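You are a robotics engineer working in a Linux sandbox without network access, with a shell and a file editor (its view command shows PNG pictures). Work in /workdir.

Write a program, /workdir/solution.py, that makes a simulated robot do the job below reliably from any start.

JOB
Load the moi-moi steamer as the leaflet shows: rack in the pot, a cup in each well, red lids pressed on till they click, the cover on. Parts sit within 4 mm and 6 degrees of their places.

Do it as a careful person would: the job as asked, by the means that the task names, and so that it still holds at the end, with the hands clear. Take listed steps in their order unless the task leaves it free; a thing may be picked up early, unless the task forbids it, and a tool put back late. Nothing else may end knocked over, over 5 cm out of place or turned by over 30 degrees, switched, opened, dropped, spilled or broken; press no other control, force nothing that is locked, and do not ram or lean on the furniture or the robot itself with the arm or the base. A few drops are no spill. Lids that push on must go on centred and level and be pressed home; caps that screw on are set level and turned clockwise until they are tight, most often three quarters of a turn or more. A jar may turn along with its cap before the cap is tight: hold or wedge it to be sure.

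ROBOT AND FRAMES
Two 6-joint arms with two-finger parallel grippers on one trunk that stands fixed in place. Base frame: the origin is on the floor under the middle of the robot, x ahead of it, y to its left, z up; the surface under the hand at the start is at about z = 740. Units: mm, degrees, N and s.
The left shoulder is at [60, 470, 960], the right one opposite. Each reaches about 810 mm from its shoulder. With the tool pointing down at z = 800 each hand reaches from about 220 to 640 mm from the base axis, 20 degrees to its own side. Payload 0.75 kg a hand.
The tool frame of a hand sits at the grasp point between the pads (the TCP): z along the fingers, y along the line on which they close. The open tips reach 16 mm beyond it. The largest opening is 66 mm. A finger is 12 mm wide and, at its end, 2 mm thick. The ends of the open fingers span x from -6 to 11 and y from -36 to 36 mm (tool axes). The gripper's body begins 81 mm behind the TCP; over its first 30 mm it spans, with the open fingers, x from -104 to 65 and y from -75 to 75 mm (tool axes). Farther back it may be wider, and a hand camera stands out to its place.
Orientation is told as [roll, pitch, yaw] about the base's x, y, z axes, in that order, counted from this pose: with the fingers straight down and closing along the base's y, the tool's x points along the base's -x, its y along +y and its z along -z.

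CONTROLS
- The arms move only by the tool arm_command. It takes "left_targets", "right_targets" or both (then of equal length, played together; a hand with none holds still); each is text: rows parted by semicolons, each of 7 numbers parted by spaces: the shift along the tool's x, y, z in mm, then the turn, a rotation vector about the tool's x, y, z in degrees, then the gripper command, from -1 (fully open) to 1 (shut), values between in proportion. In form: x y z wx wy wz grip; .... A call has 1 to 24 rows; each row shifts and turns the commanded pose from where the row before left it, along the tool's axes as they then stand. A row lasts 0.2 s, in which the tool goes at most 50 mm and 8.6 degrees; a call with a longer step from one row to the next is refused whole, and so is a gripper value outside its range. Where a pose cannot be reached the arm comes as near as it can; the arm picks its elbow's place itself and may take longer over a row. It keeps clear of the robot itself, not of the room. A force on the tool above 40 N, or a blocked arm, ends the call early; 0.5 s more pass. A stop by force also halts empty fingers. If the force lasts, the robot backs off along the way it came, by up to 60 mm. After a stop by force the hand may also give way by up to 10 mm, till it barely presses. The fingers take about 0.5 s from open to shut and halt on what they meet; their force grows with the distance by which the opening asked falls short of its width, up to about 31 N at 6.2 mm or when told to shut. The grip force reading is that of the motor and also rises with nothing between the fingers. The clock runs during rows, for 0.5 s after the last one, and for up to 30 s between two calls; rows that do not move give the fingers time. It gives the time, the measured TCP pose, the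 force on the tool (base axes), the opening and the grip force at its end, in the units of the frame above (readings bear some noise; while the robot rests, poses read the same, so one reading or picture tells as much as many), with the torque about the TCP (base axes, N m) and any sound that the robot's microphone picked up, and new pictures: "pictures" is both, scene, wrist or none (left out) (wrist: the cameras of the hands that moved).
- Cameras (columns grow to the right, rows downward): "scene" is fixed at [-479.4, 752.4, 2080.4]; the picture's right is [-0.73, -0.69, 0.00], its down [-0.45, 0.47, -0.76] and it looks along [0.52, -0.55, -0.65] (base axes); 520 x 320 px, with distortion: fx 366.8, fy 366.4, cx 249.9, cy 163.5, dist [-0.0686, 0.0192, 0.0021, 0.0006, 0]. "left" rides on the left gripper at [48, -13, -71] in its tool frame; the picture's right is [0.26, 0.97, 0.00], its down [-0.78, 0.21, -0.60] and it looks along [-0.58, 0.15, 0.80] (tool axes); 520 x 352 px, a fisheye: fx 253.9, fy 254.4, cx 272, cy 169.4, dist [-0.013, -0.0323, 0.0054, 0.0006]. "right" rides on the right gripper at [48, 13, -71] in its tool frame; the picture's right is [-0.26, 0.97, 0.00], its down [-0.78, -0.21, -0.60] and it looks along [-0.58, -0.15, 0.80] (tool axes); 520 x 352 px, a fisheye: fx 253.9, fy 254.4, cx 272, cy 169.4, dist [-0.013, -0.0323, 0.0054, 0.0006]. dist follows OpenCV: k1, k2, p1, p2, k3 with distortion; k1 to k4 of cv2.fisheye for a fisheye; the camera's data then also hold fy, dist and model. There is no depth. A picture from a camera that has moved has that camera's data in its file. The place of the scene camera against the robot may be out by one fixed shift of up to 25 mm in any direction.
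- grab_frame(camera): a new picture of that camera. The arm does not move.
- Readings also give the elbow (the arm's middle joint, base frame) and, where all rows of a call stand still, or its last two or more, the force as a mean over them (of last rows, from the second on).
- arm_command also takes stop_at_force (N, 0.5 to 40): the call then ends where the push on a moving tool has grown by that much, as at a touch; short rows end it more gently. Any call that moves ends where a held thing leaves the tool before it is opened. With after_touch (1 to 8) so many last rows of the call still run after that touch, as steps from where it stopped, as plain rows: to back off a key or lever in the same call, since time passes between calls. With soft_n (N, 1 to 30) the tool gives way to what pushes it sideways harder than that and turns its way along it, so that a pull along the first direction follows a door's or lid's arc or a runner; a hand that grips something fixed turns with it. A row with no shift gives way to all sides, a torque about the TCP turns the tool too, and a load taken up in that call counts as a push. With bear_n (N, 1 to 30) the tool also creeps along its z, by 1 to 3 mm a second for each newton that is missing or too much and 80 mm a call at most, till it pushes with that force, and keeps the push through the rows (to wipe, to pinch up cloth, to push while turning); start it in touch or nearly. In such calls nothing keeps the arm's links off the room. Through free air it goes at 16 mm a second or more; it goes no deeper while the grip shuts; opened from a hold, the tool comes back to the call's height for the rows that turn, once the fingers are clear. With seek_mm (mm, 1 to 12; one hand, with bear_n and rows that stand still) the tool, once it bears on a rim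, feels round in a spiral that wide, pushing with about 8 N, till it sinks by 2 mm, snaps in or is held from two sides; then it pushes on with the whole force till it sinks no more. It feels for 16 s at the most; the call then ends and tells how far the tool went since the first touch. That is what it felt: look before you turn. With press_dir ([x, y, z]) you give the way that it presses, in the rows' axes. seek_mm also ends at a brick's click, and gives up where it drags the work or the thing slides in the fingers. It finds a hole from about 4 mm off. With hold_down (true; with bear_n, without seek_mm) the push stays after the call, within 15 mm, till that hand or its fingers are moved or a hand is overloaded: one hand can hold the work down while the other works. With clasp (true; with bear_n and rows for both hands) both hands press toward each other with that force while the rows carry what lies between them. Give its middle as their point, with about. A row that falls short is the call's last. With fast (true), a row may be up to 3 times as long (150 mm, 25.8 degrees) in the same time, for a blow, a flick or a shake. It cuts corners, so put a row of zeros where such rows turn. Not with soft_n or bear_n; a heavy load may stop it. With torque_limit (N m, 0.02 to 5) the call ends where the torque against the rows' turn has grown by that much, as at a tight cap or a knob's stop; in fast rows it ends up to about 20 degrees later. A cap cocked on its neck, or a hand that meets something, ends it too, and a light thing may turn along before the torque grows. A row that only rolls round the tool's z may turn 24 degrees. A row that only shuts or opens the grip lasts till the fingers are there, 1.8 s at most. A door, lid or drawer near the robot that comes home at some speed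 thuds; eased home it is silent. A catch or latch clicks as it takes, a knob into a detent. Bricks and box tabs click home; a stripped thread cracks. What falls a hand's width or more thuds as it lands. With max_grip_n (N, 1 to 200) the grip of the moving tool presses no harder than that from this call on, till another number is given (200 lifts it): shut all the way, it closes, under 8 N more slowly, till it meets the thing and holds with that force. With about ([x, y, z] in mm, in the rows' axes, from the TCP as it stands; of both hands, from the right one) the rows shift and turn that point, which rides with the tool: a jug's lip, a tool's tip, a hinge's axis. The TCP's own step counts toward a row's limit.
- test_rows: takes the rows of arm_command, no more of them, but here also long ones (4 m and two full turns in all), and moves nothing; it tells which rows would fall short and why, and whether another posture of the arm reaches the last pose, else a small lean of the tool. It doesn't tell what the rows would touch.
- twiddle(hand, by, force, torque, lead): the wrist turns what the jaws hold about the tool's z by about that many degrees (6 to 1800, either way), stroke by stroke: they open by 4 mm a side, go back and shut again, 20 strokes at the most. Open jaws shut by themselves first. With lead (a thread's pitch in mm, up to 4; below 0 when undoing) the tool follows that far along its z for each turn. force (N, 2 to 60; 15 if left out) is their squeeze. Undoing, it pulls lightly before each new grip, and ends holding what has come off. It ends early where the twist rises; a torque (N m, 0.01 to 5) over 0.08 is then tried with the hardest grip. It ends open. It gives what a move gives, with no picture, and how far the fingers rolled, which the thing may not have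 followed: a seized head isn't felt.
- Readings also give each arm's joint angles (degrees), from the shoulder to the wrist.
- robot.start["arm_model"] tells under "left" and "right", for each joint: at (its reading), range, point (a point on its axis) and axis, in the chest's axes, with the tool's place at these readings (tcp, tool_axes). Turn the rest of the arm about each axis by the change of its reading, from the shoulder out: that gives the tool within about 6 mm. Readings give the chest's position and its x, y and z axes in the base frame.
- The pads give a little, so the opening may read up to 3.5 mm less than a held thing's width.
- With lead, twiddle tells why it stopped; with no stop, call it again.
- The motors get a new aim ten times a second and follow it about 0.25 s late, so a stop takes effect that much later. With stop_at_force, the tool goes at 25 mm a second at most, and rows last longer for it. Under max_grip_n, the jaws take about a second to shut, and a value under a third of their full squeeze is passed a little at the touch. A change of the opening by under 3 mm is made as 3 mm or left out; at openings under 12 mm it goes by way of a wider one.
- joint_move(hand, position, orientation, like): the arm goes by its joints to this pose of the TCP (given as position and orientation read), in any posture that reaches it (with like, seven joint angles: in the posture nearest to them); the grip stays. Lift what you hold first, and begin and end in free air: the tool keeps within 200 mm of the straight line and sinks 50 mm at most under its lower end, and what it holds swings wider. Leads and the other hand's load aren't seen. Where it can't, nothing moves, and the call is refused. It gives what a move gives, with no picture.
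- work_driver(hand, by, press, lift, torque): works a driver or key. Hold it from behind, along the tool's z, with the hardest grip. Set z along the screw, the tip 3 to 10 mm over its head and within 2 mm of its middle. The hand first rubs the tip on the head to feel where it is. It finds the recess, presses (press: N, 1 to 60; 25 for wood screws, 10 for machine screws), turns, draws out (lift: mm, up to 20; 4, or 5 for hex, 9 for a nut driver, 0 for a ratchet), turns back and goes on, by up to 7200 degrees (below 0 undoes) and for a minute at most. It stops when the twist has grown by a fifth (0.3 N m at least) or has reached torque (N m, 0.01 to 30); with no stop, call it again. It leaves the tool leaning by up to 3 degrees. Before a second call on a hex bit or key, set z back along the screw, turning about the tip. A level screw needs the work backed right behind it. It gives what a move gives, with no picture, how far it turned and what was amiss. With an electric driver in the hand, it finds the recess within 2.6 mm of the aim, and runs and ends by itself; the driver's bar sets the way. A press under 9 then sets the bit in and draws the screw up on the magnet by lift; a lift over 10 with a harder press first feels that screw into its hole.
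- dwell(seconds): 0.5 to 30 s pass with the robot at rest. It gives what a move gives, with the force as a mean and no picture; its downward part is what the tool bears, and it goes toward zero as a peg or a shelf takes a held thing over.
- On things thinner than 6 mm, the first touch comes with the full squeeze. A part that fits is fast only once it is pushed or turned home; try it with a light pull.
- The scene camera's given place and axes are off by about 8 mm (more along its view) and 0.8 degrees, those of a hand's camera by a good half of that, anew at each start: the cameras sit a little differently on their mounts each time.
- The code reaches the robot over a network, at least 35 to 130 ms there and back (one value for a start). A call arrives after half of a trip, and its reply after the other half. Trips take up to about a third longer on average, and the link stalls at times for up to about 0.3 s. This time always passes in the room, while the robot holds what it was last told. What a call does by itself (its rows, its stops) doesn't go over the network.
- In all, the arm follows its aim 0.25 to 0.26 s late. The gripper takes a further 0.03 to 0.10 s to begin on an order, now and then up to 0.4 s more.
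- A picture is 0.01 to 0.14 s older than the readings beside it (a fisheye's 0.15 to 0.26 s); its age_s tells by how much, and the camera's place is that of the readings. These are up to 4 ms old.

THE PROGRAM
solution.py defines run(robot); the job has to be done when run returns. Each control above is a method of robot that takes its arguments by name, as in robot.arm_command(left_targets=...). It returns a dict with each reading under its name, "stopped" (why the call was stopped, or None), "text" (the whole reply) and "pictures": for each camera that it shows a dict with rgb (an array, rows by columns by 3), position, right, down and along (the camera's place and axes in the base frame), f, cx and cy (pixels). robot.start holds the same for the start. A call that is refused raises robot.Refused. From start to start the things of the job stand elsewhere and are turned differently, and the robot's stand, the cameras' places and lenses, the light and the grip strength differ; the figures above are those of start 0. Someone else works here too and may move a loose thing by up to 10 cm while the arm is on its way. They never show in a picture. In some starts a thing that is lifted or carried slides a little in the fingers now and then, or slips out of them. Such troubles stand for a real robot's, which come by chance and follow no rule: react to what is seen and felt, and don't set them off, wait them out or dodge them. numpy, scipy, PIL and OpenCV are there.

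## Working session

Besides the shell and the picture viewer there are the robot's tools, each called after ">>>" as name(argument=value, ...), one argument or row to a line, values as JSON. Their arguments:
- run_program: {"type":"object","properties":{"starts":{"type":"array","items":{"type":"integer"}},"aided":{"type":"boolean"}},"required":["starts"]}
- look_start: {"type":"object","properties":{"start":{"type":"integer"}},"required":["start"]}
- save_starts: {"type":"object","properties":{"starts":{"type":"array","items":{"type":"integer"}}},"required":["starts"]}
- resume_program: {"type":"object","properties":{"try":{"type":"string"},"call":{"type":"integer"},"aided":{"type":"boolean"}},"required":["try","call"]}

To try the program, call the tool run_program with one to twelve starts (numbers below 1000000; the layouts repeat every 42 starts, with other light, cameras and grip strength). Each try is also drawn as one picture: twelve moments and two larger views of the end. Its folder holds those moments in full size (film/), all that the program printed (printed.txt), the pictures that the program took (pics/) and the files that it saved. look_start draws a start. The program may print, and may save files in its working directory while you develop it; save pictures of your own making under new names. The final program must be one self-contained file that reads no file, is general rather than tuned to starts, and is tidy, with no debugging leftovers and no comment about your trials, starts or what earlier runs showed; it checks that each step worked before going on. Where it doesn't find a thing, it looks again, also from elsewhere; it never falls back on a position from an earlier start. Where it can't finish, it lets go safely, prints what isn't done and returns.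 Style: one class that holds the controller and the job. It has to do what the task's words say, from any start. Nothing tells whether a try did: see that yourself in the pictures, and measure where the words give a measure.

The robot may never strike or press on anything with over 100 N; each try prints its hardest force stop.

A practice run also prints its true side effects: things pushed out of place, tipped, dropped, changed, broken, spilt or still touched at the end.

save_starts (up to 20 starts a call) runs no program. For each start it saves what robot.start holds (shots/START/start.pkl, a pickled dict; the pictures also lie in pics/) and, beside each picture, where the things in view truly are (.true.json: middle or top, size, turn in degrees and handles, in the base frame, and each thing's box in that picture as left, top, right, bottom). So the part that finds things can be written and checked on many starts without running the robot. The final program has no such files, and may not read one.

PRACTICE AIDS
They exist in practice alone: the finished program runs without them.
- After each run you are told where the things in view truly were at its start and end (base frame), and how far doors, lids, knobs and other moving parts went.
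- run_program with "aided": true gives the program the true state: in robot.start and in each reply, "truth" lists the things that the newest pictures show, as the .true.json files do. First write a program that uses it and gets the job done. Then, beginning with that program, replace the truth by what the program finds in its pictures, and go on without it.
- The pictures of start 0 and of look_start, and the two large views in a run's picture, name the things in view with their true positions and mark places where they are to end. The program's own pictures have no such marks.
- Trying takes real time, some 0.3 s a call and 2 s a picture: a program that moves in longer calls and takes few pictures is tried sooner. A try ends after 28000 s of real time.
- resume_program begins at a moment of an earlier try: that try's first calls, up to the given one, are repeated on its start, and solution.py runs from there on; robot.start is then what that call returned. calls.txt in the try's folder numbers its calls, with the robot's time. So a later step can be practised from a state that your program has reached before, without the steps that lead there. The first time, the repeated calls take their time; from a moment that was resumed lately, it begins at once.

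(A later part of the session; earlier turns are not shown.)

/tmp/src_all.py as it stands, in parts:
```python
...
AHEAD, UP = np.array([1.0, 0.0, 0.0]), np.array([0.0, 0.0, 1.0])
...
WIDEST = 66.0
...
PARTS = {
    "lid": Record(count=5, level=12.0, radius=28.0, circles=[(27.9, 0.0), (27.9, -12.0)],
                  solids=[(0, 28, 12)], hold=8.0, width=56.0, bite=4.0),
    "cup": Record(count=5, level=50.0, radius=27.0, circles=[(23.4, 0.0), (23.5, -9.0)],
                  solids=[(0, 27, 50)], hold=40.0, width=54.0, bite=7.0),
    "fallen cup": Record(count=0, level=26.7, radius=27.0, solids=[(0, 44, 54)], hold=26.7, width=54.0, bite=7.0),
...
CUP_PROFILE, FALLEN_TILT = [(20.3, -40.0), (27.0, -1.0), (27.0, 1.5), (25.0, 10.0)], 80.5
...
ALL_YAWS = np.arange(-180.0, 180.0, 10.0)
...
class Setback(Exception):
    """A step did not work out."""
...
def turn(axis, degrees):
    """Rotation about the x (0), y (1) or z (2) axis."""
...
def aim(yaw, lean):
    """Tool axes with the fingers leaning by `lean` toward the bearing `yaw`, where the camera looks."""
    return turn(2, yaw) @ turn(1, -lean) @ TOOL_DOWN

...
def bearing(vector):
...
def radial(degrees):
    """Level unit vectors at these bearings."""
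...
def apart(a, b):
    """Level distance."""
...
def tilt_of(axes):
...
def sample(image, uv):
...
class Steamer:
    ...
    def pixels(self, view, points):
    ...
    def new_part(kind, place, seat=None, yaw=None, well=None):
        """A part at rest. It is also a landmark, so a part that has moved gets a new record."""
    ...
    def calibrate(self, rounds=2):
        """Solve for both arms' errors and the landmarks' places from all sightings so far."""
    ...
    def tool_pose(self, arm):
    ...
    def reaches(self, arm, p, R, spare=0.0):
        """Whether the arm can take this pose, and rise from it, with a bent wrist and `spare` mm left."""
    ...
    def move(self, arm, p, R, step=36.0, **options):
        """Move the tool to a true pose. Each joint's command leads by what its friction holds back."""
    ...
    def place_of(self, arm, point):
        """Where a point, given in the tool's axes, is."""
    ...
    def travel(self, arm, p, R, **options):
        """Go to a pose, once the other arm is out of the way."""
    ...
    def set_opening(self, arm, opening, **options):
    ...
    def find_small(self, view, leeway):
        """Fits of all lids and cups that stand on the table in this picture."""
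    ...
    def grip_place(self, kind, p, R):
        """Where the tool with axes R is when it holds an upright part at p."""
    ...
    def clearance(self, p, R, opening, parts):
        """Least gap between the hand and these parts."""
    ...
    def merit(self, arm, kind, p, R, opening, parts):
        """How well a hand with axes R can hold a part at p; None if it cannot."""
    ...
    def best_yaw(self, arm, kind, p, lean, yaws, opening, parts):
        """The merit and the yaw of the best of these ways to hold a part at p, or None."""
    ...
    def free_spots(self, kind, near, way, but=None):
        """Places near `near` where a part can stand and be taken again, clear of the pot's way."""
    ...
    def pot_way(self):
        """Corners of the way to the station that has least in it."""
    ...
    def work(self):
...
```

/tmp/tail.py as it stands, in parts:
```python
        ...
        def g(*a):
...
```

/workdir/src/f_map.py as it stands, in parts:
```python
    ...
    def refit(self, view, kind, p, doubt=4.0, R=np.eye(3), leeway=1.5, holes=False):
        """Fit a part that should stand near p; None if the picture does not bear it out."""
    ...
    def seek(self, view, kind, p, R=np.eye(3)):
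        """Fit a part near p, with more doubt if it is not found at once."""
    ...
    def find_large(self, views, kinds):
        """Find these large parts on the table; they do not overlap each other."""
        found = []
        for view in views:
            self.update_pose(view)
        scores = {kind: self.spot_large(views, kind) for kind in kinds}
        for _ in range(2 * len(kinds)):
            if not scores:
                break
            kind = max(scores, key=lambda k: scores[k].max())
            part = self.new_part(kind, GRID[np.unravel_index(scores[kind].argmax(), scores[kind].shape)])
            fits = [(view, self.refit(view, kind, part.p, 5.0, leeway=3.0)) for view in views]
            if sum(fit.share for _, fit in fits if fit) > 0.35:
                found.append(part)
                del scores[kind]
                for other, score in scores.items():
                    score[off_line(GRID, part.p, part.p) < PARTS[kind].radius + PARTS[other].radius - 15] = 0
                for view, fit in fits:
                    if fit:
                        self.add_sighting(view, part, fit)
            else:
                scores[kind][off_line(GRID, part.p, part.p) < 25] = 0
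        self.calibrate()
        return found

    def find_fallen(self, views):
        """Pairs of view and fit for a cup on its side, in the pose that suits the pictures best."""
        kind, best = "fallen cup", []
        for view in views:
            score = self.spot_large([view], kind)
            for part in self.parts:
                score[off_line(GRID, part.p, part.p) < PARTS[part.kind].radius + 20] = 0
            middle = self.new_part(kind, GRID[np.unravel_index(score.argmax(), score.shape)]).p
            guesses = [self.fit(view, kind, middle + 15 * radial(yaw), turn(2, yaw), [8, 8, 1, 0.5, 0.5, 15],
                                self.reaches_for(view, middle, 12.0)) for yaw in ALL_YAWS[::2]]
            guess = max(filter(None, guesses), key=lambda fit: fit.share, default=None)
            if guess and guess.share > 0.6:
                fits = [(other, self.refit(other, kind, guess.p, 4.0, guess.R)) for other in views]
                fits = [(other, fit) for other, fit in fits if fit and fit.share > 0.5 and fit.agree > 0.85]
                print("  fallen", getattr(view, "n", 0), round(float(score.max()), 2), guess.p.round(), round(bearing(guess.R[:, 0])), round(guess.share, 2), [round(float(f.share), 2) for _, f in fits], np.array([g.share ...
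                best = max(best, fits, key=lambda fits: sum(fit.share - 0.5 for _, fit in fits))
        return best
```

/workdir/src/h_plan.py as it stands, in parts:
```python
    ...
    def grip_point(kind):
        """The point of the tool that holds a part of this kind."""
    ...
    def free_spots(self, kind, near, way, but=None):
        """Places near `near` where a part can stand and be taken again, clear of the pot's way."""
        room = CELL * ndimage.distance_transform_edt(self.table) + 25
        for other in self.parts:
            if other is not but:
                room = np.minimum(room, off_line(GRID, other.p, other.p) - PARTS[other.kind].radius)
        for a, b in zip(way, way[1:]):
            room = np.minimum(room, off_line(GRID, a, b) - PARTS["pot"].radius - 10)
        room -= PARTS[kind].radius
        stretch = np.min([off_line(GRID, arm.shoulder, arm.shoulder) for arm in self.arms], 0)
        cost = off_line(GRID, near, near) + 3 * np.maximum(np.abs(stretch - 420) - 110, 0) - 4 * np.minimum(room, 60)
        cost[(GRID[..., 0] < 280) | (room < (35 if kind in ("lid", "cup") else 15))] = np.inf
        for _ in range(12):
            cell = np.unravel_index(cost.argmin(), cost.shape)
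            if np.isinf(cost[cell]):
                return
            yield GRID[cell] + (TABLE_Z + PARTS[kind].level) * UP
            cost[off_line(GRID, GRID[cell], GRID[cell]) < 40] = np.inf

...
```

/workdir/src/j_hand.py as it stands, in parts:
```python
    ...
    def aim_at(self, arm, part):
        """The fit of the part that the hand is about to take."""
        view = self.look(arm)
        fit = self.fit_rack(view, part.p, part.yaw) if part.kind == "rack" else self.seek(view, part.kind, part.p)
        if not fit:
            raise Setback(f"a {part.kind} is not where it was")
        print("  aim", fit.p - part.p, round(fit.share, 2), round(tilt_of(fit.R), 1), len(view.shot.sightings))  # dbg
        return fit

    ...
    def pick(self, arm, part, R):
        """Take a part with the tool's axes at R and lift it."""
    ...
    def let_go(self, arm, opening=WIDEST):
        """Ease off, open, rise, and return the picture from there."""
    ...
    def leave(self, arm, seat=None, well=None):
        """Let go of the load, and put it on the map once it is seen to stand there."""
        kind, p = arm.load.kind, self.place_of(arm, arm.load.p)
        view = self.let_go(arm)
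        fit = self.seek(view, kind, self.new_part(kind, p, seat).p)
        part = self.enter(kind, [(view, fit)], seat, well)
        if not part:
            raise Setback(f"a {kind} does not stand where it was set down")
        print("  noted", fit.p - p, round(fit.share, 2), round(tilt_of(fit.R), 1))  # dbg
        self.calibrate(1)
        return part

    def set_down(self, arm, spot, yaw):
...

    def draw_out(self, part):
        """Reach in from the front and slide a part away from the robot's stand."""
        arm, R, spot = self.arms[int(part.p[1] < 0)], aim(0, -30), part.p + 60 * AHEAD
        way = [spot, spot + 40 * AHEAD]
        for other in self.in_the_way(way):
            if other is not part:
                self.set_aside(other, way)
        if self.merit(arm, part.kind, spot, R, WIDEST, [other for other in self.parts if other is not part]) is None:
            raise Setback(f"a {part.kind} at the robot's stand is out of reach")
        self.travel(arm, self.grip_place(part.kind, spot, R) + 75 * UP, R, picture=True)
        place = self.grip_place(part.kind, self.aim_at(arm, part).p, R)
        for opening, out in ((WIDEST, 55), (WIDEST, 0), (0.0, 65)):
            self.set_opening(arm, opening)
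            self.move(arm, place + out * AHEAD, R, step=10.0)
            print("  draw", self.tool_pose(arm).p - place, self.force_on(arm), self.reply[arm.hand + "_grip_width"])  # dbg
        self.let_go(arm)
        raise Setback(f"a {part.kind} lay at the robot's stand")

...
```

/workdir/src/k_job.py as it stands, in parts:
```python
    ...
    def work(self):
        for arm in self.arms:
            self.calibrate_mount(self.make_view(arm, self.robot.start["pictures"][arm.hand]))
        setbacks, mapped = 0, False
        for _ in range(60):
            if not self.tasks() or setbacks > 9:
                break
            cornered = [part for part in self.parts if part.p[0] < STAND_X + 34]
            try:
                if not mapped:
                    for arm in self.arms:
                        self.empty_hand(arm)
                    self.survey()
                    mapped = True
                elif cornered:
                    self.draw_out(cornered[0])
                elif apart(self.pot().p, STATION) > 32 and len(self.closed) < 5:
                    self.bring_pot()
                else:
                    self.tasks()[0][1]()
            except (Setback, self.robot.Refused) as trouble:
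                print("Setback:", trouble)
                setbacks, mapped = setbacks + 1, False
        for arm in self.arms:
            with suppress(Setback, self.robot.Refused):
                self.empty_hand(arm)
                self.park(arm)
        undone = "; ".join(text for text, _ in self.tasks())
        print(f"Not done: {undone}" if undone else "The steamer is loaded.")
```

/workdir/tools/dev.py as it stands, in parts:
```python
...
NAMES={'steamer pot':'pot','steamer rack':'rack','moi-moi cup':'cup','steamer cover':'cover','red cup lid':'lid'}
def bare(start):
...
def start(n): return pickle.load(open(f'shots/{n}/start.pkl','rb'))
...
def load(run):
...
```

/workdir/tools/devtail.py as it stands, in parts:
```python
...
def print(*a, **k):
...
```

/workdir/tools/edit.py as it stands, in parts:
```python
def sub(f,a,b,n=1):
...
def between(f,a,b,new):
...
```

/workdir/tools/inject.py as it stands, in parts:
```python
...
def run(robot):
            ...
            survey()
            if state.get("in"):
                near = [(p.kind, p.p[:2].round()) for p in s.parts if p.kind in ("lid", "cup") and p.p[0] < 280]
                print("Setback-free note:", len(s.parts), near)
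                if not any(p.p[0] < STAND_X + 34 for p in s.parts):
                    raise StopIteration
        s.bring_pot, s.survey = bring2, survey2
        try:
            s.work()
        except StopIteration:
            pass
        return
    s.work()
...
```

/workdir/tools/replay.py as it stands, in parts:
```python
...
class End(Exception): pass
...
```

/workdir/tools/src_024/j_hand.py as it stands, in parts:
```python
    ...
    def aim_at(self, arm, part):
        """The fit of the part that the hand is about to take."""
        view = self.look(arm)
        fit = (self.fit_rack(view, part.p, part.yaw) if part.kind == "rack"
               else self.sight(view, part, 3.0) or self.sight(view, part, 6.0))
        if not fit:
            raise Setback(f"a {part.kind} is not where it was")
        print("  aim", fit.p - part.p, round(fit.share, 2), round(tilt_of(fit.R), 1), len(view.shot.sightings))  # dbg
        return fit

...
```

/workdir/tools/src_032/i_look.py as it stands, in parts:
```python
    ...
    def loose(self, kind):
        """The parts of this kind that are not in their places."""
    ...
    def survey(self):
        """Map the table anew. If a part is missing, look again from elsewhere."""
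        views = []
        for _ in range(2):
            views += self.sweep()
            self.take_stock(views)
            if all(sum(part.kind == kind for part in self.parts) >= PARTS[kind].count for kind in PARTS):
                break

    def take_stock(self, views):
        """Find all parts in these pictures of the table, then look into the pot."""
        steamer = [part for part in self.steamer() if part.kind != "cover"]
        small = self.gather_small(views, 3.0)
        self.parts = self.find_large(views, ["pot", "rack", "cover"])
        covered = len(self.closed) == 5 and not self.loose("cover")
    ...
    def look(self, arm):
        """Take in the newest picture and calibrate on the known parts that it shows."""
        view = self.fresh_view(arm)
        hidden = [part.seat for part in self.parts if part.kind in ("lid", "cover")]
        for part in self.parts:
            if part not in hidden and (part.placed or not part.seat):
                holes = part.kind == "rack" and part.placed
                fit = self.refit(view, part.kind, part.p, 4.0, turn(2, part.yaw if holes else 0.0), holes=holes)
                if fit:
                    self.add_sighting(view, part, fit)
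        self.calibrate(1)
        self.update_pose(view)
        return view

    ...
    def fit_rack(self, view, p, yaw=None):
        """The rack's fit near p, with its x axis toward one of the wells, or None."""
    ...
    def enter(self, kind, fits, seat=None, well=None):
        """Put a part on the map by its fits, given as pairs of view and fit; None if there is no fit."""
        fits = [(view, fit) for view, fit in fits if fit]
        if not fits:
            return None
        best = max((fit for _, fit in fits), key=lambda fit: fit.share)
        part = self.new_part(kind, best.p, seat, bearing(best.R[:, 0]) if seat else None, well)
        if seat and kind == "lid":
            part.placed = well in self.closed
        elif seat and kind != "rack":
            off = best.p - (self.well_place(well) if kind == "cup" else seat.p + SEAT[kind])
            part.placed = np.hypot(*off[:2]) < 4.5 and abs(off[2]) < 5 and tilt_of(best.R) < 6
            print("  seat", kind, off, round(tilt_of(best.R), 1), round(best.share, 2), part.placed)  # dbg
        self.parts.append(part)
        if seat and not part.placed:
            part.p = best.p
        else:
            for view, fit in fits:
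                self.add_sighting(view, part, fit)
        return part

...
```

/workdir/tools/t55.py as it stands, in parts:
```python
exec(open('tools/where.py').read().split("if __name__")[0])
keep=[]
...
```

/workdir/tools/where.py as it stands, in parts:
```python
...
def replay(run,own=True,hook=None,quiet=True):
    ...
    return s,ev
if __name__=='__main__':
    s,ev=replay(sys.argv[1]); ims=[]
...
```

View /workdir/view/a.png

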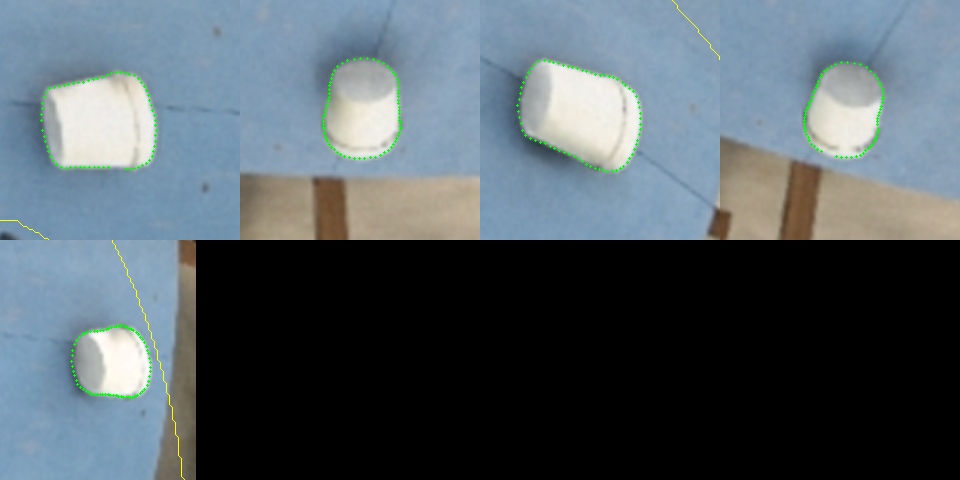

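```bash
cd /workdir && python3 - <<'E'
exec(open('tools/edit.py').read())
sub('f_map.py','''        return found

    def find_fallen(self, views):''','''        return found

    def find_fallen(self, views):''') if '        return found\n\n    def find_fallen' in open('src/f_map.py').read() else sub('f_map.py','        return found\n    def','        return found\n\n    def')
sub('f_map.py','''        return best

''','''        return best if len(best) > 1 else []

''')
sub('i_look.py','''            self.take_stock(views)
            if all(sum(part.kind == kind for part in self.parts) >= PARTS[kind].count for kind in PARTS):
                break
''','''            self.take_stock(views)
            if self.missing("cup") and self.enter("fallen cup", self.find_fallen(views)):
                self.calibrate()
            if not any(self.missing(kind) for kind in PARTS):
                break

    def missing(self, kind):
        return sum(part.kind.endswith(kind) for part in self.parts) < PARTS[kind].count
''')
sub('i_look.py','''                holes = part.kind == "rack" and part.placed
                fit = self.refit(view, part.kind, part.p, 4.0, turn(2, part.yaw if holes else 0.0), holes=holes)
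''','''                fit = self.refit(view, part.kind, part.p, 4.0, turn(2, part.yaw or 0.0),
                                 holes=part.kind == "rack" and part.placed)
''')
sub('i_look.py','''bearing(best.R[:, 0]) if seat else None, well)''','''bearing(best.R[:, 0]) if seat or kind == "fallen cup" else None, well)''')
sub('j_hand.py','''        fit = self.fit_rack(view, part.p, part.yaw) if part.kind == "rack" else self.seek(view, part.kind, part.p)
''','''        fit = (self.fit_rack(view, part.p, part.yaw) if part.kind == "rack"
               else self.seek(view, part.kind, part.p, turn(2, part.yaw or 0.0)))
''')
sub('j_hand.py','''    def draw_out(self, part):''','''    def stand_up(self, part):
        """Take a fallen cup by its bead, leaning toward its foot, and set it down leaning the other way."""
        others = [other for other in self.parts if other is not part]
        for lean, arm, side in product((40, 33, 47, 25, 18), self.arms, (1, -1)):
            take = self.best_yaw(arm, part.kind, part.p, -side * lean, [part.yaw + 90 - 90 * side], WIDEST, others)
            for spot in self.free_spots("cup", part.p, self.pot_way(), but=part) if take else ():
                put = self.best_yaw(arm, "cup", spot, side * (FALLEN_TILT - lean), ALL_YAWS, WIDEST, others)
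                if put:
                    print("stand", part.p, part.yaw, spot, arm.hand, lean, side, take, put)  # dbg
                    self.pick(arm, part, aim(take[1], -side * lean))
                    R = arm.load.R @ turn(1, FALLEN_TILT)
                    arm.load = Record(kind="cup", p=arm.load.p + CUP_PROFILE[-1][1] * R[:, 2], R=R, home=spot, yaw=put[1])
                    return self.set_down(arm, spot, put[1])
        raise Setback("a fallen cup is out of reach")

    def draw_out(self, part):''')
sub('k_job.py','''                elif cornered:''','''                elif self.loose("fallen cup"):
                    self.stand_up(self.loose("fallen cup")[0])
                elif cornered:''')
E
cat > tools/t58.py <<'E'
exec(open('tools/dev.py').read())
import collections
s=bare(start(0)); s.tries=[]
rng=np.random.default_rng(0); C=collections.Counter(); bad=[]
for n in range(40):
    seen={}
    for f in glob.glob(f'shots/{n}/pics/*.true.json'):
        for t in json.load(open(f))['things']:
            k=NAMES.get(t['name'])
            if k: seen[(k,tuple(t['centre'][:2]))]=1
    parts=[s.new_part(k,p) for k,p in seen]
    for c in [p for p in parts if p.kind=='cup']:
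        for _ in range(2):
            yaw=rng.uniform(-180,180); p=s.new_part('fallen cup',c.p+60*radial(yaw)).p
            others=[o for o in parts if o is not c and not (o.kind=='rack')]
            if min(apart(o.p,p)-PARTS[o.kind].radius for o in others)<15 or p[0]<215: continue
            res='none'
            for lean,arm,side in product((40,33,47,25,18,10,0,-10,-20,-30),s.arms,(1,-1)):
                if s.merit(arm,'fallen cup',p,aim(yaw+90-90*side,-side*lean),WIDEST,others) is not None:
                    res=(lean,side); break
            C[res]+=1
            if res=='none': bad.append((p[:2].round(),round(yaw)))
print(sorted(C.items(),key=lambda t:-t[1])); print(bad[:20])
for lean in (40.5,47.5,55.5,62.5,70):
    print(lean,[round(s.clearance(s.grip_place('cup',np.array([400,300,790.]),aim(0,sd*lean)),aim(0,sd*lean),66,[])) for sd in (1,-1)],[sum(s.merit(s.arms[0],'cup',np.array([480,400,790.]),aim(y,sd*lean),66,[]) is not None for y in ALL_YAWS) for sd in (1,-1)])
E
python3 tools/t58.py
```

```text
[((40, 1), 164), ('none', 33), ((40, -1), 30), ((25, 1), 27), ((33, 1), 20), ((10, 1), 17), ((0, 1), 17), ((25, -1), 11), ((-10, 1), 11), ((33, -1), 8), ((18, -1), 7), ((0, -1), 6), ((10, -1), 5), ((-10, -1), 5), ((18, 1), 4), ((-30, 1), 4), ((47, 1), 4), ((-20, 1), 3), ((-20, -1), 1), ((-30, -1), 1)]
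[(array([794., 511.]), 38), (array([755., 534.]), 83), (array([347., 294.]), 129), (array([678., 659.]), 83), (array([431., 306.]), -28), (array([463., 357.]), 68), (array([486., 262.]), -40), (array([434., 628.]), -68), (array([345., 402.]), 156), (array([719., 546.]), 120), (array([382., -18.]), -59), (array([703., 522.]), 115), (array([770., 510.]), 46), (array([412., 411.]), 165), (array([302., 166.]), -152), (array([667., 447.]), -83), (array([683., 525.]), 88), (array([509., 595.]), 149), (array([374., 368.]), -43), (array([499., 291.]), -149)]
40.5 [47, 39] [30, 33]
47.5 [35, 22] [30, 30]
55.5 [22, 3] [24, 0]
62.5 [10, -13] [20, 0]
70 [-2, -29] [0, 0]
```

```bash
cd /workdir && python3 - <<'E'
exec(open('tools/edit.py').read())
between('j_hand.py','    def stand_up(','    def draw_out(','''    def stand_up(self, part):
        """Take a fallen cup by its bead, leaning toward its foot, and set it down leaning the other way.

        If the hand cannot lean that far, it first lays the cup down with its mouth toward the shoulder.
        """
        others = [other for other in self.parts if other is not part]
        for lean, arm, side in product((40, 33, 47, 26, 12, 0, -12, -25), self.arms, (1, -1)):
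            take = self.best_yaw(arm, part.kind, part.p, -side * lean, [part.yaw + 90 - 90 * side], WIDEST, others)
            kind, swing = ("cup", FALLEN_TILT) if lean > 20 else (part.kind, 0.0)
            for spot in self.free_spots(kind, part.p, self.pot_way(), but=part) if take else ():
                yaws = ALL_YAWS if swing else bearing(side * (arm.shoulder - spot)) + np.arange(-40.0, 41.0, 10.0)
                put = self.best_yaw(arm, kind, spot, side * (swing - lean), yaws, WIDEST, others)
                if put:
                    print("stand", part.p, part.yaw, spot, arm.hand, lean, side, take, put)  # dbg
                    self.pick(arm, part, aim(take[1], -side * lean))
                    R = arm.load.R @ turn(1, swing)
                    p = arm.load.p + (PARTS[kind].level - PARTS[kind].hold) * R[:, 2]
                    arm.load = Record(kind=kind, p=p, R=R, home=spot, yaw=put[1])
                    return self.set_down(arm, spot, put[1])
        raise Setback("a fallen cup is out of reach")

''')
sub('j_hand.py','''        kind, p = arm.load.kind, self.place_of(arm, arm.load.p)
        view = self.let_go(arm)
        fit = self.seek(view, kind, self.new_part(kind, p, seat).p)
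''','''        kind, p = arm.load.kind, self.place_of(arm, arm.load.p)
        yaw = bearing(self.tool_pose(arm).R @ arm.load.R[:, 0])
        view = self.let_go(arm)
        fit = self.seek(view, kind, self.new_part(kind, p, seat).p, turn(2, yaw))
''')
sub('h_plan.py','''(room < (35 if kind in ("lid", "cup") else 15))''','''(room < (15 if kind in ("rack", "cover") else 35))''')
s=open('tools/inject.py').read()
s=s.replace('''    s.work()
\'\'\' % keys)''','''    if what and what[0] == "fall":
        _, near, mouth, whole = what
        bring, survey = s.bring_pot, s.survey
        state = {}
        def bring2():
            s.bring_pot = bring
            if state.get("in"):
                return
            part = min(s.loose("cup"), key=lambda part: apart(part.p, near))
            arm = s.arms[0]
            others = [o for o in s.parts if o is not part]
            take = s.best_yaw(arm, "cup", part.p, 47, ALL_YAWS, WIDEST, others)
            s.pick(arm, part, aim(take[1], 47))
            arm.load = None
            for lean in (-10, -3, 3):
                R = aim(mouth, lean)
                at = np.r_[part.p[:2], 783.0] - R @ s.grip_point("cup")
                if s.reaches(arm, at, R): break
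            else: print("Setback-free note: cannot")
            s.travel(arm, at + 70 * UP, R)
            s.move(arm, at, R, step=12.0)
            s.set_opening(arm, WIDEST)
            s.move(arm, at + 70 * UP, R, step=12.0, picture=True)
            state["in"] = True
            if not whole:
                def stop(): raise StopIteration
                s.bring_pot = stop
            raise Setback("INJECTED fall")
        def survey2():
            survey()
            if state.get("in"):
                print("Setback-free note:", len(s.parts), [(p.kind, p.p[:2].round().tolist(), p.yaw and round(p.yaw)) for p in s.parts if apart(p.p, near) < 130])
        s.bring_pot, s.survey = bring2, survey2
        try:
            s.work()
        except StopIteration:
            pass
        return
    s.work()
\'\'\' % keys)''')
open('tools/inject.py','w').write(s)
E
python3 tools/inject.py "{6:('fall',(343,544),100,1),16:('fall',(531,551),200,0),31:('fall',(425,631),-90,0),36:('fall',(549,424),10,0),19:('fall',(461,556),140,0),14:('fall',(425,476),-150,0),38:('fall',(299,75),90,0),30:('fall',(479,550),40,0)}" && tools/build.sh /tmp/tail.py
```

```text
1778 solution.py
```

>>> run_program(
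  starts=[6,16,31,36,19,14,38,30],
  aided=true,
)

```text
start 6: the program ran to its end; ended at 968 s after 545 calls; force stops 0; side effects: none; picture: runs/034_start6/film.png
truly, at the start (base frame, mm): steamer pot middle [550.0, 50.0, 790.0], turned 0.0 degrees; steamer rack middle [561.0, 340.0, 782.0], turned -89.0 degrees; moi-moi cup middle [347.0, 83.0, 765.0], turned 130.0 degrees; moi-moi cup middle [239.0, 387.0, 765.0], turned 144.0 degrees; moi-moi cup middle [343.0, 544.0, 765.0], turned -84.0 degrees; moi-moi cup middle [271.0, 285.0, 765.0], turned -25.0 degrees; moi-moi cup middle [501.0, 516.0, 765.0], turned 97.0 degrees; steamer cover middle [577.0, -219.0, 760.0], turned -84.0 degrees; red cup lid middle [397.0, -323.0, 746.0], turned -18.0 degrees; red cup lid middle [395.0, -136.0, 746.0], turned 24.0 degrees; red cup lid middle [696.0, -392.0, 746.0], turned 174.0 degrees; red cup lid middle [392.0, -438.0, 746.0], turned -32.0 degrees; red cup lid middle [636.0, -514.0, 746.0], turned 71.0 degrees
truly, at the end (base frame, mm): steamer pot middle [338.0, -7.0, 790.0], turned -2.0 degrees; steamer rack middle [337.0, -8.0, 787.0], turned -147.0 degrees; moi-moi cup middle [298.0, -58.0, 785.0], turned 51.0 degrees; moi-moi cup middle [400.0, 9.0, 785.0], turned -102.0 degrees; moi-moi cup middle [373.0, -62.0, 785.0], turned -21.0 degrees; moi-moi cup middle [340.0, 57.0, 785.0], turned -172.0 degrees; steamer cover middle [339.0, -7.0, 853.0], turned -54.0 degrees; red cup lid middle [373.0, -62.0, 808.0], turned -99.0 degrees; red cup lid middle [298.0, -58.0, 808.0], turned 160.0 degrees; red cup lid middle [340.0, 57.0, 808.0], turned -134.0 degrees; red cup lid middle [400.0, 9.0, 808.0], turned -42.0 degrees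; red cup lid middle [278.0, 14.0, 808.0], turned -151.0 degrees
Setback-free note: scenario ('fall', (343, 544), 100, 1)
Setback: INJECTED fall
Setback-free note: 13 [('fallen cup', [332.0, 560.0], 102)]
The steamer is loaded.

start 16: the program ran to its end; ended at 197 s after 80 calls; force stops 0; side effects: none; picture: runs/034_start16/film.png
truly, at the start (base frame, mm): steamer pot middle [560.0, 72.0, 790.0], turned -1.0 degrees; steamer rack middle [590.0, 305.0, 782.0], turned -90.0 degrees; moi-moi cup middle [364.0, 263.0, 765.0], turned 159.0 degrees; moi-moi cup middle [429.0, 347.0, 765.0], turned -80.0 degrees; moi-moi cup middle [388.0, 476.0, 765.0], turned -83.0 degrees; moi-moi cup middle [660.0, 507.0, 765.0], turned 150.0 degrees; moi-moi cup middle [531.0, 551.0, 765.0], turned 64.0 degrees; steamer cover middle [567.0, -215.0, 760.0], turned -84.0 degrees; red cup lid middle [344.0, 134.0, 746.0], turned -66.0 degrees; red cup lid middle [237.0, -106.0, 746.0], turned -105.0 degrees; red cup lid middle [386.0, -222.0, 746.0], turned 55.0 degrees; red cup lid middle [377.0, -410.0, 746.0], turned 36.0 degrees; red cup lid middle [673.0, -396.0, 746.0], turned -80.0 degrees
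truly, at the end (base frame, mm): steamer pot middle [560.0, 72.0, 790.0], turned -1.0 degrees; steamer rack middle [590.0, 305.0, 782.0], turned -90.0 degrees; moi-moi cup middle [364.0, 263.0, 765.0], turned 159.0 degrees; moi-moi cup middle [429.0, 347.0, 765.0], turned -80.0 degrees; moi-moi cup middle [388.0, 476.0, 765.0], turned -83.0 degrees; moi-moi cup middle [660.0, 507.0, 765.0], turned 150.0 degrees; moi-moi cup middle [438.0, 582.0, 765.0], turned -41.0 degrees; steamer cover middle [567.0, -215.0, 760.0], turned -84.0 degrees; red cup lid middle [344.0, 134.0, 746.0], turned -66.0 degrees; red cup lid middle [237.0, -106.0, 746.0], turned -105.0 degrees; red cup lid middle [386.0, -222.0, 746.0], turned 55.0 degrees; red cup lid middle [377.0, -410.0, 746.0], turned 36.0 degrees; red cup lid middle [673.0, -396.0, 746.0], turned -80.0 degrees
Setback-free note: scenario ('fall', (531, 551), 200, 0)
Setback: INJECTED fall
Setback-free note: 13 [('fallen cup', [511.0, 547.0], -158)]

start 31: the program ran to its end; ended at 135 s after 48 calls; force stops 0; side effects: none; picture: runs/034_start31/film.png
truly, at the start (base frame, mm): steamer pot middle [546.0, 146.0, 790.0], turned 0.0 degrees; steamer rack middle [597.0, 385.0, 782.0], turned -95.0 degrees; moi-moi cup middle [321.0, 186.0, 765.0], turned 98.0 degrees; moi-moi cup middle [393.0, 359.0, 765.0], turned 55.0 degrees; moi-moi cup middle [621.0, 574.0, 765.0], turned 135.0 degrees; moi-moi cup middle [425.0, 631.0, 765.0], turned 167.0 degrees; moi-moi cup middle [301.0, 383.0, 765.0], turned -69.0 degrees; steamer cover middle [580.0, -132.0, 760.0], turned -91.0 degrees; red cup lid middle [388.0, -83.0, 746.0], turned 123.0 degrees; red cup lid middle [462.0, -329.0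, 746.0], turned 77.0 degrees; red cup lid middle [314.0, 65.0, 746.0], turned -104.0 degrees; red cup lid middle [242.0, -153.0, 746.0], turned -86.0 degrees; red cup lid middle [581.0, -330.0, 746.0], turned -4.0 degrees
truly, at the end (base frame, mm): steamer pot middle [546.0, 146.0, 790.0], turned 0.0 degrees; steamer rack middle [597.0, 385.0, 782.0], turned -95.0 degrees; moi-moi cup middle [321.0, 186.0, 765.0], turned 98.0 degrees; moi-moi cup middle [393.0, 359.0, 765.0], turned 55.0 degrees; moi-moi cup middle [436.0, 630.0, 764.0], turned 147.0 degrees; moi-moi cup middle [301.0, 383.0, 765.0], turned -69.0 degrees; steamer cover middle [580.0, -132.0, 760.0], turned -91.0 degrees; red cup lid middle [388.0, -83.0, 746.0], turned 123.0 degrees; red cup lid middle [462.0, -329.0, 746.0], turned 77.0 degrees; red cup lid middle [314.0, 65.0, 746.0], turned -104.0 degrees; red cup lid middle [242.0, -153.0, 746.0], turned -86.0 degrees; red cup lid middle [581.0, -330.0, 746.0], turned -4.0 degrees
Setback-free note: scenario ('fall', (425, 631), -90, 0)
Setback: INJECTED fall
Setback-free note: 13 [('cup', [435.0, 598.0], None)]

start 36: the program ran to its end; ended at 186 s after 74 calls; force stops 0; side effects: none; picture: runs/034_start36/film.png
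truly, at the start (base frame, mm): steamer pot middle [550.0, -50.0, 790.0], turned 0.0 degrees; steamer rack middle [597.0, 216.0, 782.0], turned -86.0 degrees; moi-moi cup middle [304.0, -2.0, 765.0], turned -48.0 degrees; moi-moi cup middle [320.0, 167.0, 765.0], turned 151.0 degrees; moi-moi cup middle [291.0, 306.0, 765.0], turned 149.0 degrees; moi-moi cup middle [440.0, 347.0, 765.0], turned -12.0 degrees; moi-moi cup middle [549.0, 424.0, 765.0], turned 11.0 degrees; steamer cover middle [686.0, -448.0, 760.0], turned 19.0 degrees; red cup lid middle [511.0, -205.0, 746.0], turned -103.0 degrees; red cup lid middle [243.0, -348.0, 746.0], turned -35.0 degrees; red cup lid middle [440.0, -314.0, 746.0], turned -120.0 degrees; red cup lid middle [389.0, -583.0, 746.0], turned -17.0 degrees; red cup lid middle [365.0, -213.0, 746.0], turned 94.0 degrees
truly, at the end (base frame, mm): steamer pot middle [550.0, -50.0, 790.0], turned 0.0 degrees; steamer rack middle [597.0, 216.0, 782.0], turned -86.0 degrees; moi-moi cup middle [304.0, -2.0, 765.0], turned -48.0 degrees; moi-moi cup middle [320.0, 167.0, 765.0], turned 151.0 degrees; moi-moi cup middle [291.0, 306.0, 765.0], turned 149.0 degrees; moi-moi cup middle [538.0, 515.0, 765.0], turned 173.0 degrees; steamer cover middle [686.0, -448.0, 760.0], turned 19.0 degrees; red cup lid middle [511.0, -205.0, 746.0], turned -103.0 degrees; red cup lid middle [243.0, -348.0, 746.0], turned -35.0 degrees; red cup lid middle [440.0, -314.0, 746.0], turned -120.0 degrees; red cup lid middle [389.0, -583.0, 746.0], turned -17.0 degrees; red cup lid middle [365.0, -213.0, 746.0], turned 94.0 degrees
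Setback-free note: scenario ('fall', (549, 424), 10, 0)
Setback: INJECTED fall
Setback-free note: 13 [('fallen cup', [558.0, 430.0], 15)]

start 19: the program ran to its end; ended at 193 s after 75 calls; force stops 0; side effects: none; picture: runs/034_start19/film.png
truly, at the start (base frame, mm): steamer pot middle [558.0, 57.0, 790.0], turned 1.0 degrees; steamer rack middle [580.0, 304.0, 782.0], turned -90.0 degrees; moi-moi cup middle [344.0, -51.0, 765.0], turned -140.0 degrees; moi-moi cup middle [229.0, 215.0, 765.0], turned -122.0 degrees; moi-moi cup middle [597.0, 516.0, 765.0], turned -165.0 degrees; moi-moi cup middle [356.0, 416.0, 765.0], turned -133.0 degrees; moi-moi cup middle [461.0, 556.0, 765.0], turned 93.0 degrees; steamer cover middle [571.0, -250.0, 760.0], turned -90.0 degrees; red cup lid middle [347.0, 235.0, 746.0], turned -37.0 degrees; red cup lid middle [303.0, -170.0, 746.0], turned 23.0 degrees; red cup lid middle [252.0, -341.0, 746.0], turned -64.0 degrees; red cup lid middle [366.0, -315.0, 746.0], turned -27.0 degrees; red cup lid middle [448.0, -422.0, 746.0], turned -12.0 degrees
truly, at the end (base frame, mm): steamer pot middle [558.0, 57.0, 790.0], turned 1.0 degrees; steamer rack middle [580.0, 304.0, 782.0], turned -90.0 degrees; moi-moi cup middle [344.0, -51.0, 765.0], turned -140.0 degrees; moi-moi cup middle [229.0, 215.0, 765.0], turned -122.0 degrees; moi-moi cup middle [597.0, 516.0, 765.0], turned -165.0 degrees; moi-moi cup middle [356.0, 416.0, 765.0], turned -133.0 degrees; moi-moi cup middle [368.0, 536.0, 765.0], turned 64.0 degrees; steamer cover middle [571.0, -250.0, 760.0], turned -90.0 degrees; red cup lid middle [347.0, 235.0, 746.0], turned -37.0 degrees; red cup lid middle [303.0, -170.0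, 746.0], turned 23.0 degrees; red cup lid middle [252.0, -341.0, 746.0], turned -64.0 degrees; red cup lid middle [366.0, -315.0, 746.0], turned -27.0 degrees; red cup lid middle [448.0, -422.0, 746.0], turned -12.0 degrees
Setback-free note: scenario ('fall', (461, 556), 140, 0)
Setback: INJECTED fall
Setback-free note: 13 [('fallen cup', [443.0, 552.0], 145)]

start 14: the program ran to its end; ended at 190 s after 75 calls; force stops 0; side effects: none; picture: runs/034_start14/film.png
truly, at the start (base frame, mm): steamer pot middle [554.0, 51.0, 790.0], turned 1.0 degrees; steamer rack middle [581.0, 303.0, 782.0], turned -98.0 degrees; moi-moi cup middle [413.0, 240.0, 765.0], turned -156.0 degrees; moi-moi cup middle [227.0, 217.0, 765.0], turned 93.0 degrees; moi-moi cup middle [296.0, 311.0, 765.0], turned -40.0 degrees; moi-moi cup middle [425.0, 476.0, 765.0], turned 10.0 degrees; moi-moi cup middle [649.0, 497.0, 765.0], turned -165.0 degrees; steamer cover middle [588.0, -227.0, 760.0], turned -92.0 degrees; red cup lid middle [309.0, 192.0, 746.0], turned 15.0 degrees; red cup lid middle [536.0, -400.0, 746.0], turned 177.0 degrees; red cup lid middle [383.0, -398.0, 746.0], turned -150.0 degrees; red cup lid middle [370.0, -198.0, 746.0], turned -81.0 degrees; red cup lid middle [329.0, -305.0, 746.0], turned 140.0 degrees
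truly, at the end (base frame, mm): steamer pot middle [554.0, 51.0, 790.0], turned 1.0 degrees; steamer rack middle [581.0, 303.0, 782.0], turned -98.0 degrees; moi-moi cup middle [413.0, 240.0, 765.0], turned -156.0 degrees; moi-moi cup middle [227.0, 217.0, 765.0], turned 93.0 degrees; moi-moi cup middle [296.0, 311.0, 765.0], turned -40.0 degrees; moi-moi cup middle [389.0, 387.0, 765.0], turned -168.0 degrees; moi-moi cup middle [649.0, 497.0, 765.0], turned -165.0 degrees; steamer cover middle [588.0, -227.0, 760.0], turned -92.0 degrees; red cup lid middle [309.0, 192.0, 746.0], turned 15.0 degrees; red cup lid middle [536.0, -400.0, 746.0], turned 177.0 degrees; red cup lid middle [383.0, -398.0, 746.0], turned -150.0 degrees; red cup lid middle [370.0, -198.0, 746.0], turned -81.0 degrees; red cup lid middle [329.0, -305.0, 746.0], turned 140.0 degrees
Setback-free note: scenario ('fall', (425, 476), -150, 0)
Setback: INJECTED fall
Setback-free note: 13 [('fallen cup', [408.0, 462.0], -148)]

start 38: the program ran to its end; ended at 190 s after 81 calls; force stops 0; side effects: none; picture: runs/034_start38/film.png
truly, at the start (base frame, mm): steamer pot middle [559.0, 47.0, 790.0], turned -5.0 degrees; steamer rack middle [558.0, 297.0, 782.0], turned -87.0 degrees; moi-moi cup middle [299.0, 75.0, 765.0], turned -104.0 degrees; moi-moi cup middle [461.0, 451.0, 765.0], turned 97.0 degrees; moi-moi cup middle [380.0, 342.0, 765.0], turned -146.0 degrees; moi-moi cup middle [626.0, 514.0, 765.0], turned -110.0 degrees; moi-moi cup middle [383.0, 478.0, 765.0], turned 86.0 degrees; steamer cover middle [595.0, -210.0, 760.0], turned -90.0 degrees; red cup lid middle [326.0, -34.0, 746.0], turned 19.0 degrees; red cup lid middle [262.0, -134.0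, 746.0], turned -139.0 degrees; red cup lid middle [367.0, -184.0, 746.0], turned -176.0 degrees; red cup lid middle [401.0, -348.0, 746.0], turned -168.0 degrees; red cup lid middle [454.0, -448.0, 746.0], turned 179.0 degrees
truly, at the end (base frame, mm): steamer pot middle [559.0, 47.0, 790.0], turned -5.0 degrees; steamer rack middle [558.0, 297.0, 782.0], turned -87.0 degrees; moi-moi cup middle [279.0, 205.0, 765.0], turned -103.0 degrees; moi-moi cup middle [461.0, 451.0, 765.0], turned 97.0 degrees; moi-moi cup middle [380.0, 342.0, 765.0], turned -146.0 degrees; moi-moi cup middle [626.0, 514.0, 765.0], turned -110.0 degrees; moi-moi cup middle [383.0, 478.0, 765.0], turned 86.0 degrees; steamer cover middle [595.0, -210.0, 760.0], turned -90.0 degrees; red cup lid middle [326.0, -34.0, 746.0], turned 19.0 degrees; red cup lid middle [262.0, -134.0, 746.0], turned -139.0 degrees; red cup lid middle [367.0, -184.0, 746.0], turned -176.0 degrees; red cup lid middle [401.0, -348.0, 746.0], turned -168.0 degrees; red cup lid middle [454.0, -448.0, 746.0], turned 179.0 degrees
Setback-free note: scenario ('fall', (299, 75), 90, 0)
Setback: INJECTED fall
Setback-free note: 13 [('lid', [331.0, -34.0], None), ('fallen cup', [301.0, 90.0], 92)]

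start 30: the program ran to its end; ended at 182 s after 72 calls; force stops 0; side effects: none; picture: runs/034_start30/film.png
truly, at the start (base frame, mm): steamer pot middle [560.0, 63.0, 790.0], turned 1.0 degrees; steamer rack middle [580.0, 310.0, 782.0], turned -84.0 degrees; moi-moi cup middle [246.0, 191.0, 765.0], turned 123.0 degrees; moi-moi cup middle [372.0, 247.0, 765.0], turned -72.0 degrees; moi-moi cup middle [279.0, 306.0, 765.0], turned 22.0 degrees; moi-moi cup middle [324.0, 450.0, 765.0], turned -166.0 degrees; moi-moi cup middle [479.0, 550.0, 765.0], turned 165.0 degrees; steamer cover middle [553.0, -215.0, 760.0], turned -109.0 degrees; red cup lid middle [355.0, 137.0, 746.0], turned 8.0 degrees; red cup lid middle [229.0, -171.0, 746.0], turned 18.0 degrees; red cup lid middle [362.0, -293.0, 746.0], turned 3.0 degrees; red cup lid middle [265.0, -85.0, 746.0], turned -14.0 degrees; red cup lid middle [536.0, -455.0, 746.0], turned 44.0 degrees
truly, at the end (base frame, mm): steamer pot middle [560.0, 63.0, 790.0], turned 1.0 degrees; steamer rack middle [580.0, 310.0, 782.0], turned -84.0 degrees; moi-moi cup middle [246.0, 191.0, 765.0], turned 123.0 degrees; moi-moi cup middle [372.0, 247.0, 765.0], turned -72.0 degrees; moi-moi cup middle [279.0, 306.0, 765.0], turned 22.0 degrees; moi-moi cup middle [546.0, 506.0, 765.0], turned 132.0 degrees; steamer cover middle [553.0, -215.0, 760.0], turned -109.0 degrees; red cup lid middle [355.0, 137.0, 746.0], turned 8.0 degrees; red cup lid middle [229.0, -171.0, 746.0], turned 18.0 degrees; red cup lid middle [362.0, -293.0, 746.0], turned 3.0 degrees; red cup lid middle [265.0, -85.0, 746.0], turned -14.0 degrees; red cup lid middle [536.0, -455.0, 746.0], turned 44.0 degrees
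Setback-free note: scenario ('fall', (479, 550), 40, 0)
Setback: INJECTED fall
Setback-free note: 13 [('fallen cup', [487.0, 555.0], 39)]
```

```bash
cd /workdir && for n in 6 16 36 19 14 38 30; do grep -A12 "^stand" runs/034_start$n/dbg.txt | grep -v miss | head -1 | cut -c1-150 | sed 's/np.float64//g'; sed -n '/^stand/,$p' runs/034_start$n/dbg.txt | grep "grip\|load\|LOAD\|down\|noted\|CAUGHT" | head -6 | cut -c1-70 | tr '\n' '|'; echo; done; cat > tools/t59.py <<'E'
exec(open('tools/where.py').read().split("if __name__")[0])
def hook(g,s,r):
    S=g['Steamer']; ot=S.take_stock; cnt=[0]
    def ts(self,views):
        ot(self,views); cnt[0]+=1
        print(cnt[0],[(p.kind,p.p[:2].round().tolist(),sum(x.part is p for v in views for x in v.shot.sightings)) for p in self.parts if p.kind=='cup'])
        if cnt[0]==2:
            for v in views:
                for f in self.find_small(v,3.):
                    if f.kind=='cup' and apart(f.p,(435,598))<50: print(v.n,f.p,f.share,f.agree,tilt_of(f.R))
            raise End()
    S.take_stock=ts
replay(sys.argv[1],hook=hook)
E
python3 tools/t59.py 034_start31
```

```text
stand [332.15 559.58 766.71] 102.10601290404348 [416. 588. 790.] left 40 1 ((17.518708947217974), (102.1060129040435)) (
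  grip [ 0.21  0.02 -0.03] 53.0 32.9|  load [-0.12 -0.28 -0.08] [-0.05  0.   -0.38] 0.54 0.81 53.0|  load [ 0.42 -0.24  0.03] [ 0.73  0.75 -0.01] 0.98 0.98 53.0|  load [-0.14  0.03  0.07] [-0.06  0.08  0.  ] 0.98 1.0 53.0|   down [-0.44 -0.24  0.08] [-0.7  0.7 11.2]|  noted [ 0.6  -1.07 -0.05] 0.62 0.2|
stand [511.49 547.39 766.73] -157.65203590372803 [436. 584. 790.] left 47 -1 ((3.561068054344991), (22.347964096271966)) (np.float
  grip [-0.36 -0.07  0.26] 52.9 33.0|  LOAD not fitted 52.9|  load [-1.74 -1.94  2.96] [ 1.54 -6.2   0.  ] 0.43 0.89 52.9|  load [ 0.   -0.02 -0.2 ] [0. 0. 0.] 0.39 0.8 52.9|   down [-0.03  0.14  3.98] [-3.2 -1.5  6.8]|  noted [-1.    1.87 -2.54] 0.56 0.1|
stand [558.33 430.35 766.68] 15.204056729209729 [528. 512. 790.] left 26 1 ((11.642025599627113), (15.204056729209725)) (np.float6
  grip [ 0.39 -0.03 -0.02] 53.0 33.0|  load [0.04 0.31 0.66] [-0.28  0.32  0.19] 0.61 0.94 53.0|  LOAD not fitted 53.0|  LOAD not fitted 53.0|   down [3.19 0.95 1.8 ] [ 3.  -3.   7.4]|  noted [-0.63  0.96 -0.81] 0.62 0.1|
stand [442.86 552.44 766.7 ] 145.3570898461103 [368. 536. 790.] left 40 1 ((17.3216827776719), (145.3570898461103)) ((15
  grip [-0.79 -0.27 -0.35] 52.5 33.0|  load [0.06 0.03 0.48] [-0.   -0.02  0.32] 0.54 0.83 52.5|  load [0.08 0.21 0.13] [0.54 0.84 0.  ] 0.95 0.97 52.5|  load [-0.03 -0.01  0.02] [ 0.01  0.02 -0.  ] 0.95 0.97 52.5|   down [1.93 0.18 0.75] [-2.3 -0.1 10.3]|  noted [ 0.8  -2.54 -0.57] 0.61 0.0|
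stand [408.24 461.8  766.67] -147.5128526633456 [384. 392. 790.] left 40 1 ((14.947251046697286), (-147.5128526633456)) (np.float6
  grip [-1.15  1.13 -0.55] 52.6 29.8|  load [ 0.24 -0.04 -0.49] [ 0.03 -0.07 -0.32] 0.51 0.77 52.6|  load [ 0.09 -0.16 -0.11] [ 1.   -0.54 -0.01] 0.92 1.0 52.6|  load [0.18 0.06 0.1 ] [-0.02 -0.13 -0.  ] 0.92 1.0 52.6|   down [ 1.13 -0.38  0.37] [-1.7  1.3 11.6]|  noted [-1.98 -6.31  0.21] 0.75 0.3|
stand [300.67  89.72 766.75] 91.9631999538086 [280. 204. 790.] left 40 1 ((17.24810551425295), (91.96319995380861)) ((15
  grip [-0.21 -0.28  0.31] 52.8 29.2|  load [ 0.08  0.23 -0.55] [ 0.01 -0.    0.09] 0.47 0.83 52.8|  load [ 0.05  0.07 -0.93] [ 0.36 -2.45  0.  ] 1.0 1.0 52.5|  load [ 0.39  0.27 -0.21] [ 0.05 -0.12 -0.  ] 1.0 1.0 52.5|   down [0.48 1.   0.41] [-3.8  2.  13.3]|  noted [2.6  1.48 0.02] 0.56 0.2|
stand [487.44 555.07 766.67] 38.90442552827177 [540. 500. 790.] left 40 1 ((15.093658113602423), (38.90442552827176)) ((
  grip [-1.04 -0.27 -0.15] 52.8 30.2|  load [-0.3  -0.04 -0.45] [-0.02  0.02  0.03] 0.6 0.86 52.8|  load [-0.19 -0.35 -0.05] [-0.57  0.29  0.  ] 0.94 1.0 52.8|  load [-0.31 -0.41  0.13] [-0.01  0.02  0.  ] 0.94 1.0 52.8|   down [2.38 1.25 1.39] [-0.3 -1.5  8.1]|  noted [ 0.78  3.19 -0.67] 0.8 0.0|
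1 [('cup', [618.0, 580.0], 5), ('cup', [391.0, 363.0], 6), ('cup', [299.0, 387.0], 4), ('cup', [321.0, 189.0], 3), ('cup', [421.0, 635.0], 3)]
2 [('cup', [618.0, 578.0], 4), ('cup', [391.0, 362.0], 6), ('cup', [299.0, 387.0], 3), ('cup', [321.0, 189.0], 6), ('cup', [435.0, 598.0], 1)]
```

```bash
cd /workdir && for n in 6 16 36 19 14 38 30; do grep "  fallen" runs/034_start$n/dbg.txt | sed 's/np.float64//g; s/\] \[[^]]*\]$/]/' | cut -c1-110 | sort -k8 | tail -2; echo; done; cat > tools/t60.py <<'E'
exec(open('tools/where.py').read().split("if __name__")[0])
G=globals()
def hook(g,s,r):
    S=g['Steamer']; ot=S.take_stock; cnt=[0]
    def ts(self,views):
        ot(self,views); cnt[0]+=1
        if cnt[0]<int(sys.argv[2]): return
        all_=self.parts; n=bare(r.start); out=[]
        for c in [p for p in all_ if p.kind=='cup' and not p.seat]:
            n.parts=[p for p in all_ if p is not c]
            near=[v for v in views if ((c.p-v.eye)@v.axes)[2]>0 and sample(v.clear,self.pixels(v,c.p)[None])[0]]
            with contextlib.redirect_stdout(io.StringIO()): f=n.find_fallen(near)
            out.append((sum(x.part is c for v in views for x in v.shot.sightings),[round(float(x.share),2) for _,x in f]))
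        print(sys.argv[1],out)
        raise End()
    S.take_stock=ts
replay(sys.argv[1],hook=hook)
E
for r in 034_start31 034_start16 034_start36 034_start38; do python3 tools/t60.py $r 2 & python3 tools/t60.py $r 1; wait; done; for r in 032_start5 032_start8 032_start26 032_start33 032_start35 032_start1012; do python3 tools/t60.py $r 1; done
```

```text
  fallen 0 0.55 [332. 559. 767.] 104 1.0 [1.0, 0.97, 1.0, 1.0]
  fallen 0 0.58 [333. 557. 767.] 103 1.0 [1.0, 0.97, 1.0, 1.0]

  fallen 0 0.49 [512. 547. 767.] -158 0.93 [0.94, 0.6, 0.93, 0.72]
  fallen 0 0.55 [512. 547. 766.] -158 1.0 [0.93, 0.58, 0.93, 0.72]

  fallen 0 0.65 [559. 432. 766.] 15 0.9 [1.0, 0.9, 0.86]
  fallen 0 0.6 [558. 432. 766.] 15 1.0 [1.0, 0.89]

  fallen 0 0.47 [442. 551. 767.] 148 0.9 [0.9, 0.97]
  fallen 0 0.45 [443. 552. 767.] 145 0.99 [0.97, 0.99]

  fallen 0 0.59 [408. 462. 767.] -148 0.92 [0.92, 1.0, 0.89, 0.51, 0.6]
  fallen 0 0.55 [408. 462. 767.] -147 1.0 [0.92, 1.0, 0.89, 0.51, 0.6]

  fallen 0 0.59 [300.  91. 767.] 93 0.82 [0.75, 0.86, 0.82]
  fallen 0 0.63 [301.  90. 767.] 92 0.88 [0.75, 0.83]

  fallen 0 0.48 [487. 554. 767.] 39 1.0 [1.0, 0.69, 0.6, 1.0]
  fallen 0 0.58 [487. 555. 767.] 39 1.0 [1.0, 0.69, 0.6, 1.0]

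034_start31 [(5, []), (6, []), (4, []), (3, []), (3, [])]
034_start31 [(4, []), (6, [1.0, 1.0]), (3, []), (6, []), (1, [0.96, 1.0])]
034_start16 [(5, []), (4, [0.92, 0.75]), (6, []), (5, []), (3, [])]
034_start16 [(4, [0.93, 0.58, 0.93]), (5, []), (5, []), (6, [])]
034_start36 [(4, []), (5, []), (4, []), (3, []), (1, [])]
034_start36 [(6, [1.0, 0.9, 0.86]), (4, []), (3, []), (4, [])]
034_start38 [(4, []), (3, []), (4, []), (3, [])]
034_start38 [(5, []), (6, []), (4, []), (5, []), (2, [])]
032_start5 [(4, []), (2, []), (4, []), (2, []), (5, [])]
032_start8 [(5, []), (3, []), (3, []), (3, []), (2, [])]
032_start26 [(4, [0.93, 0.81]), (6, [0.61, 0.56]), (5, []), (4, []), (2, [])]
032_start33 [(2, []), (5, []), (4, []), (5, []), (3, [])]
032_start35 [(5, []), (4, []), (4, []), (4, []), (5, [])]
032_start1012 [(4, []), (6, []), (3, []), (3, []), (3, [])]
```

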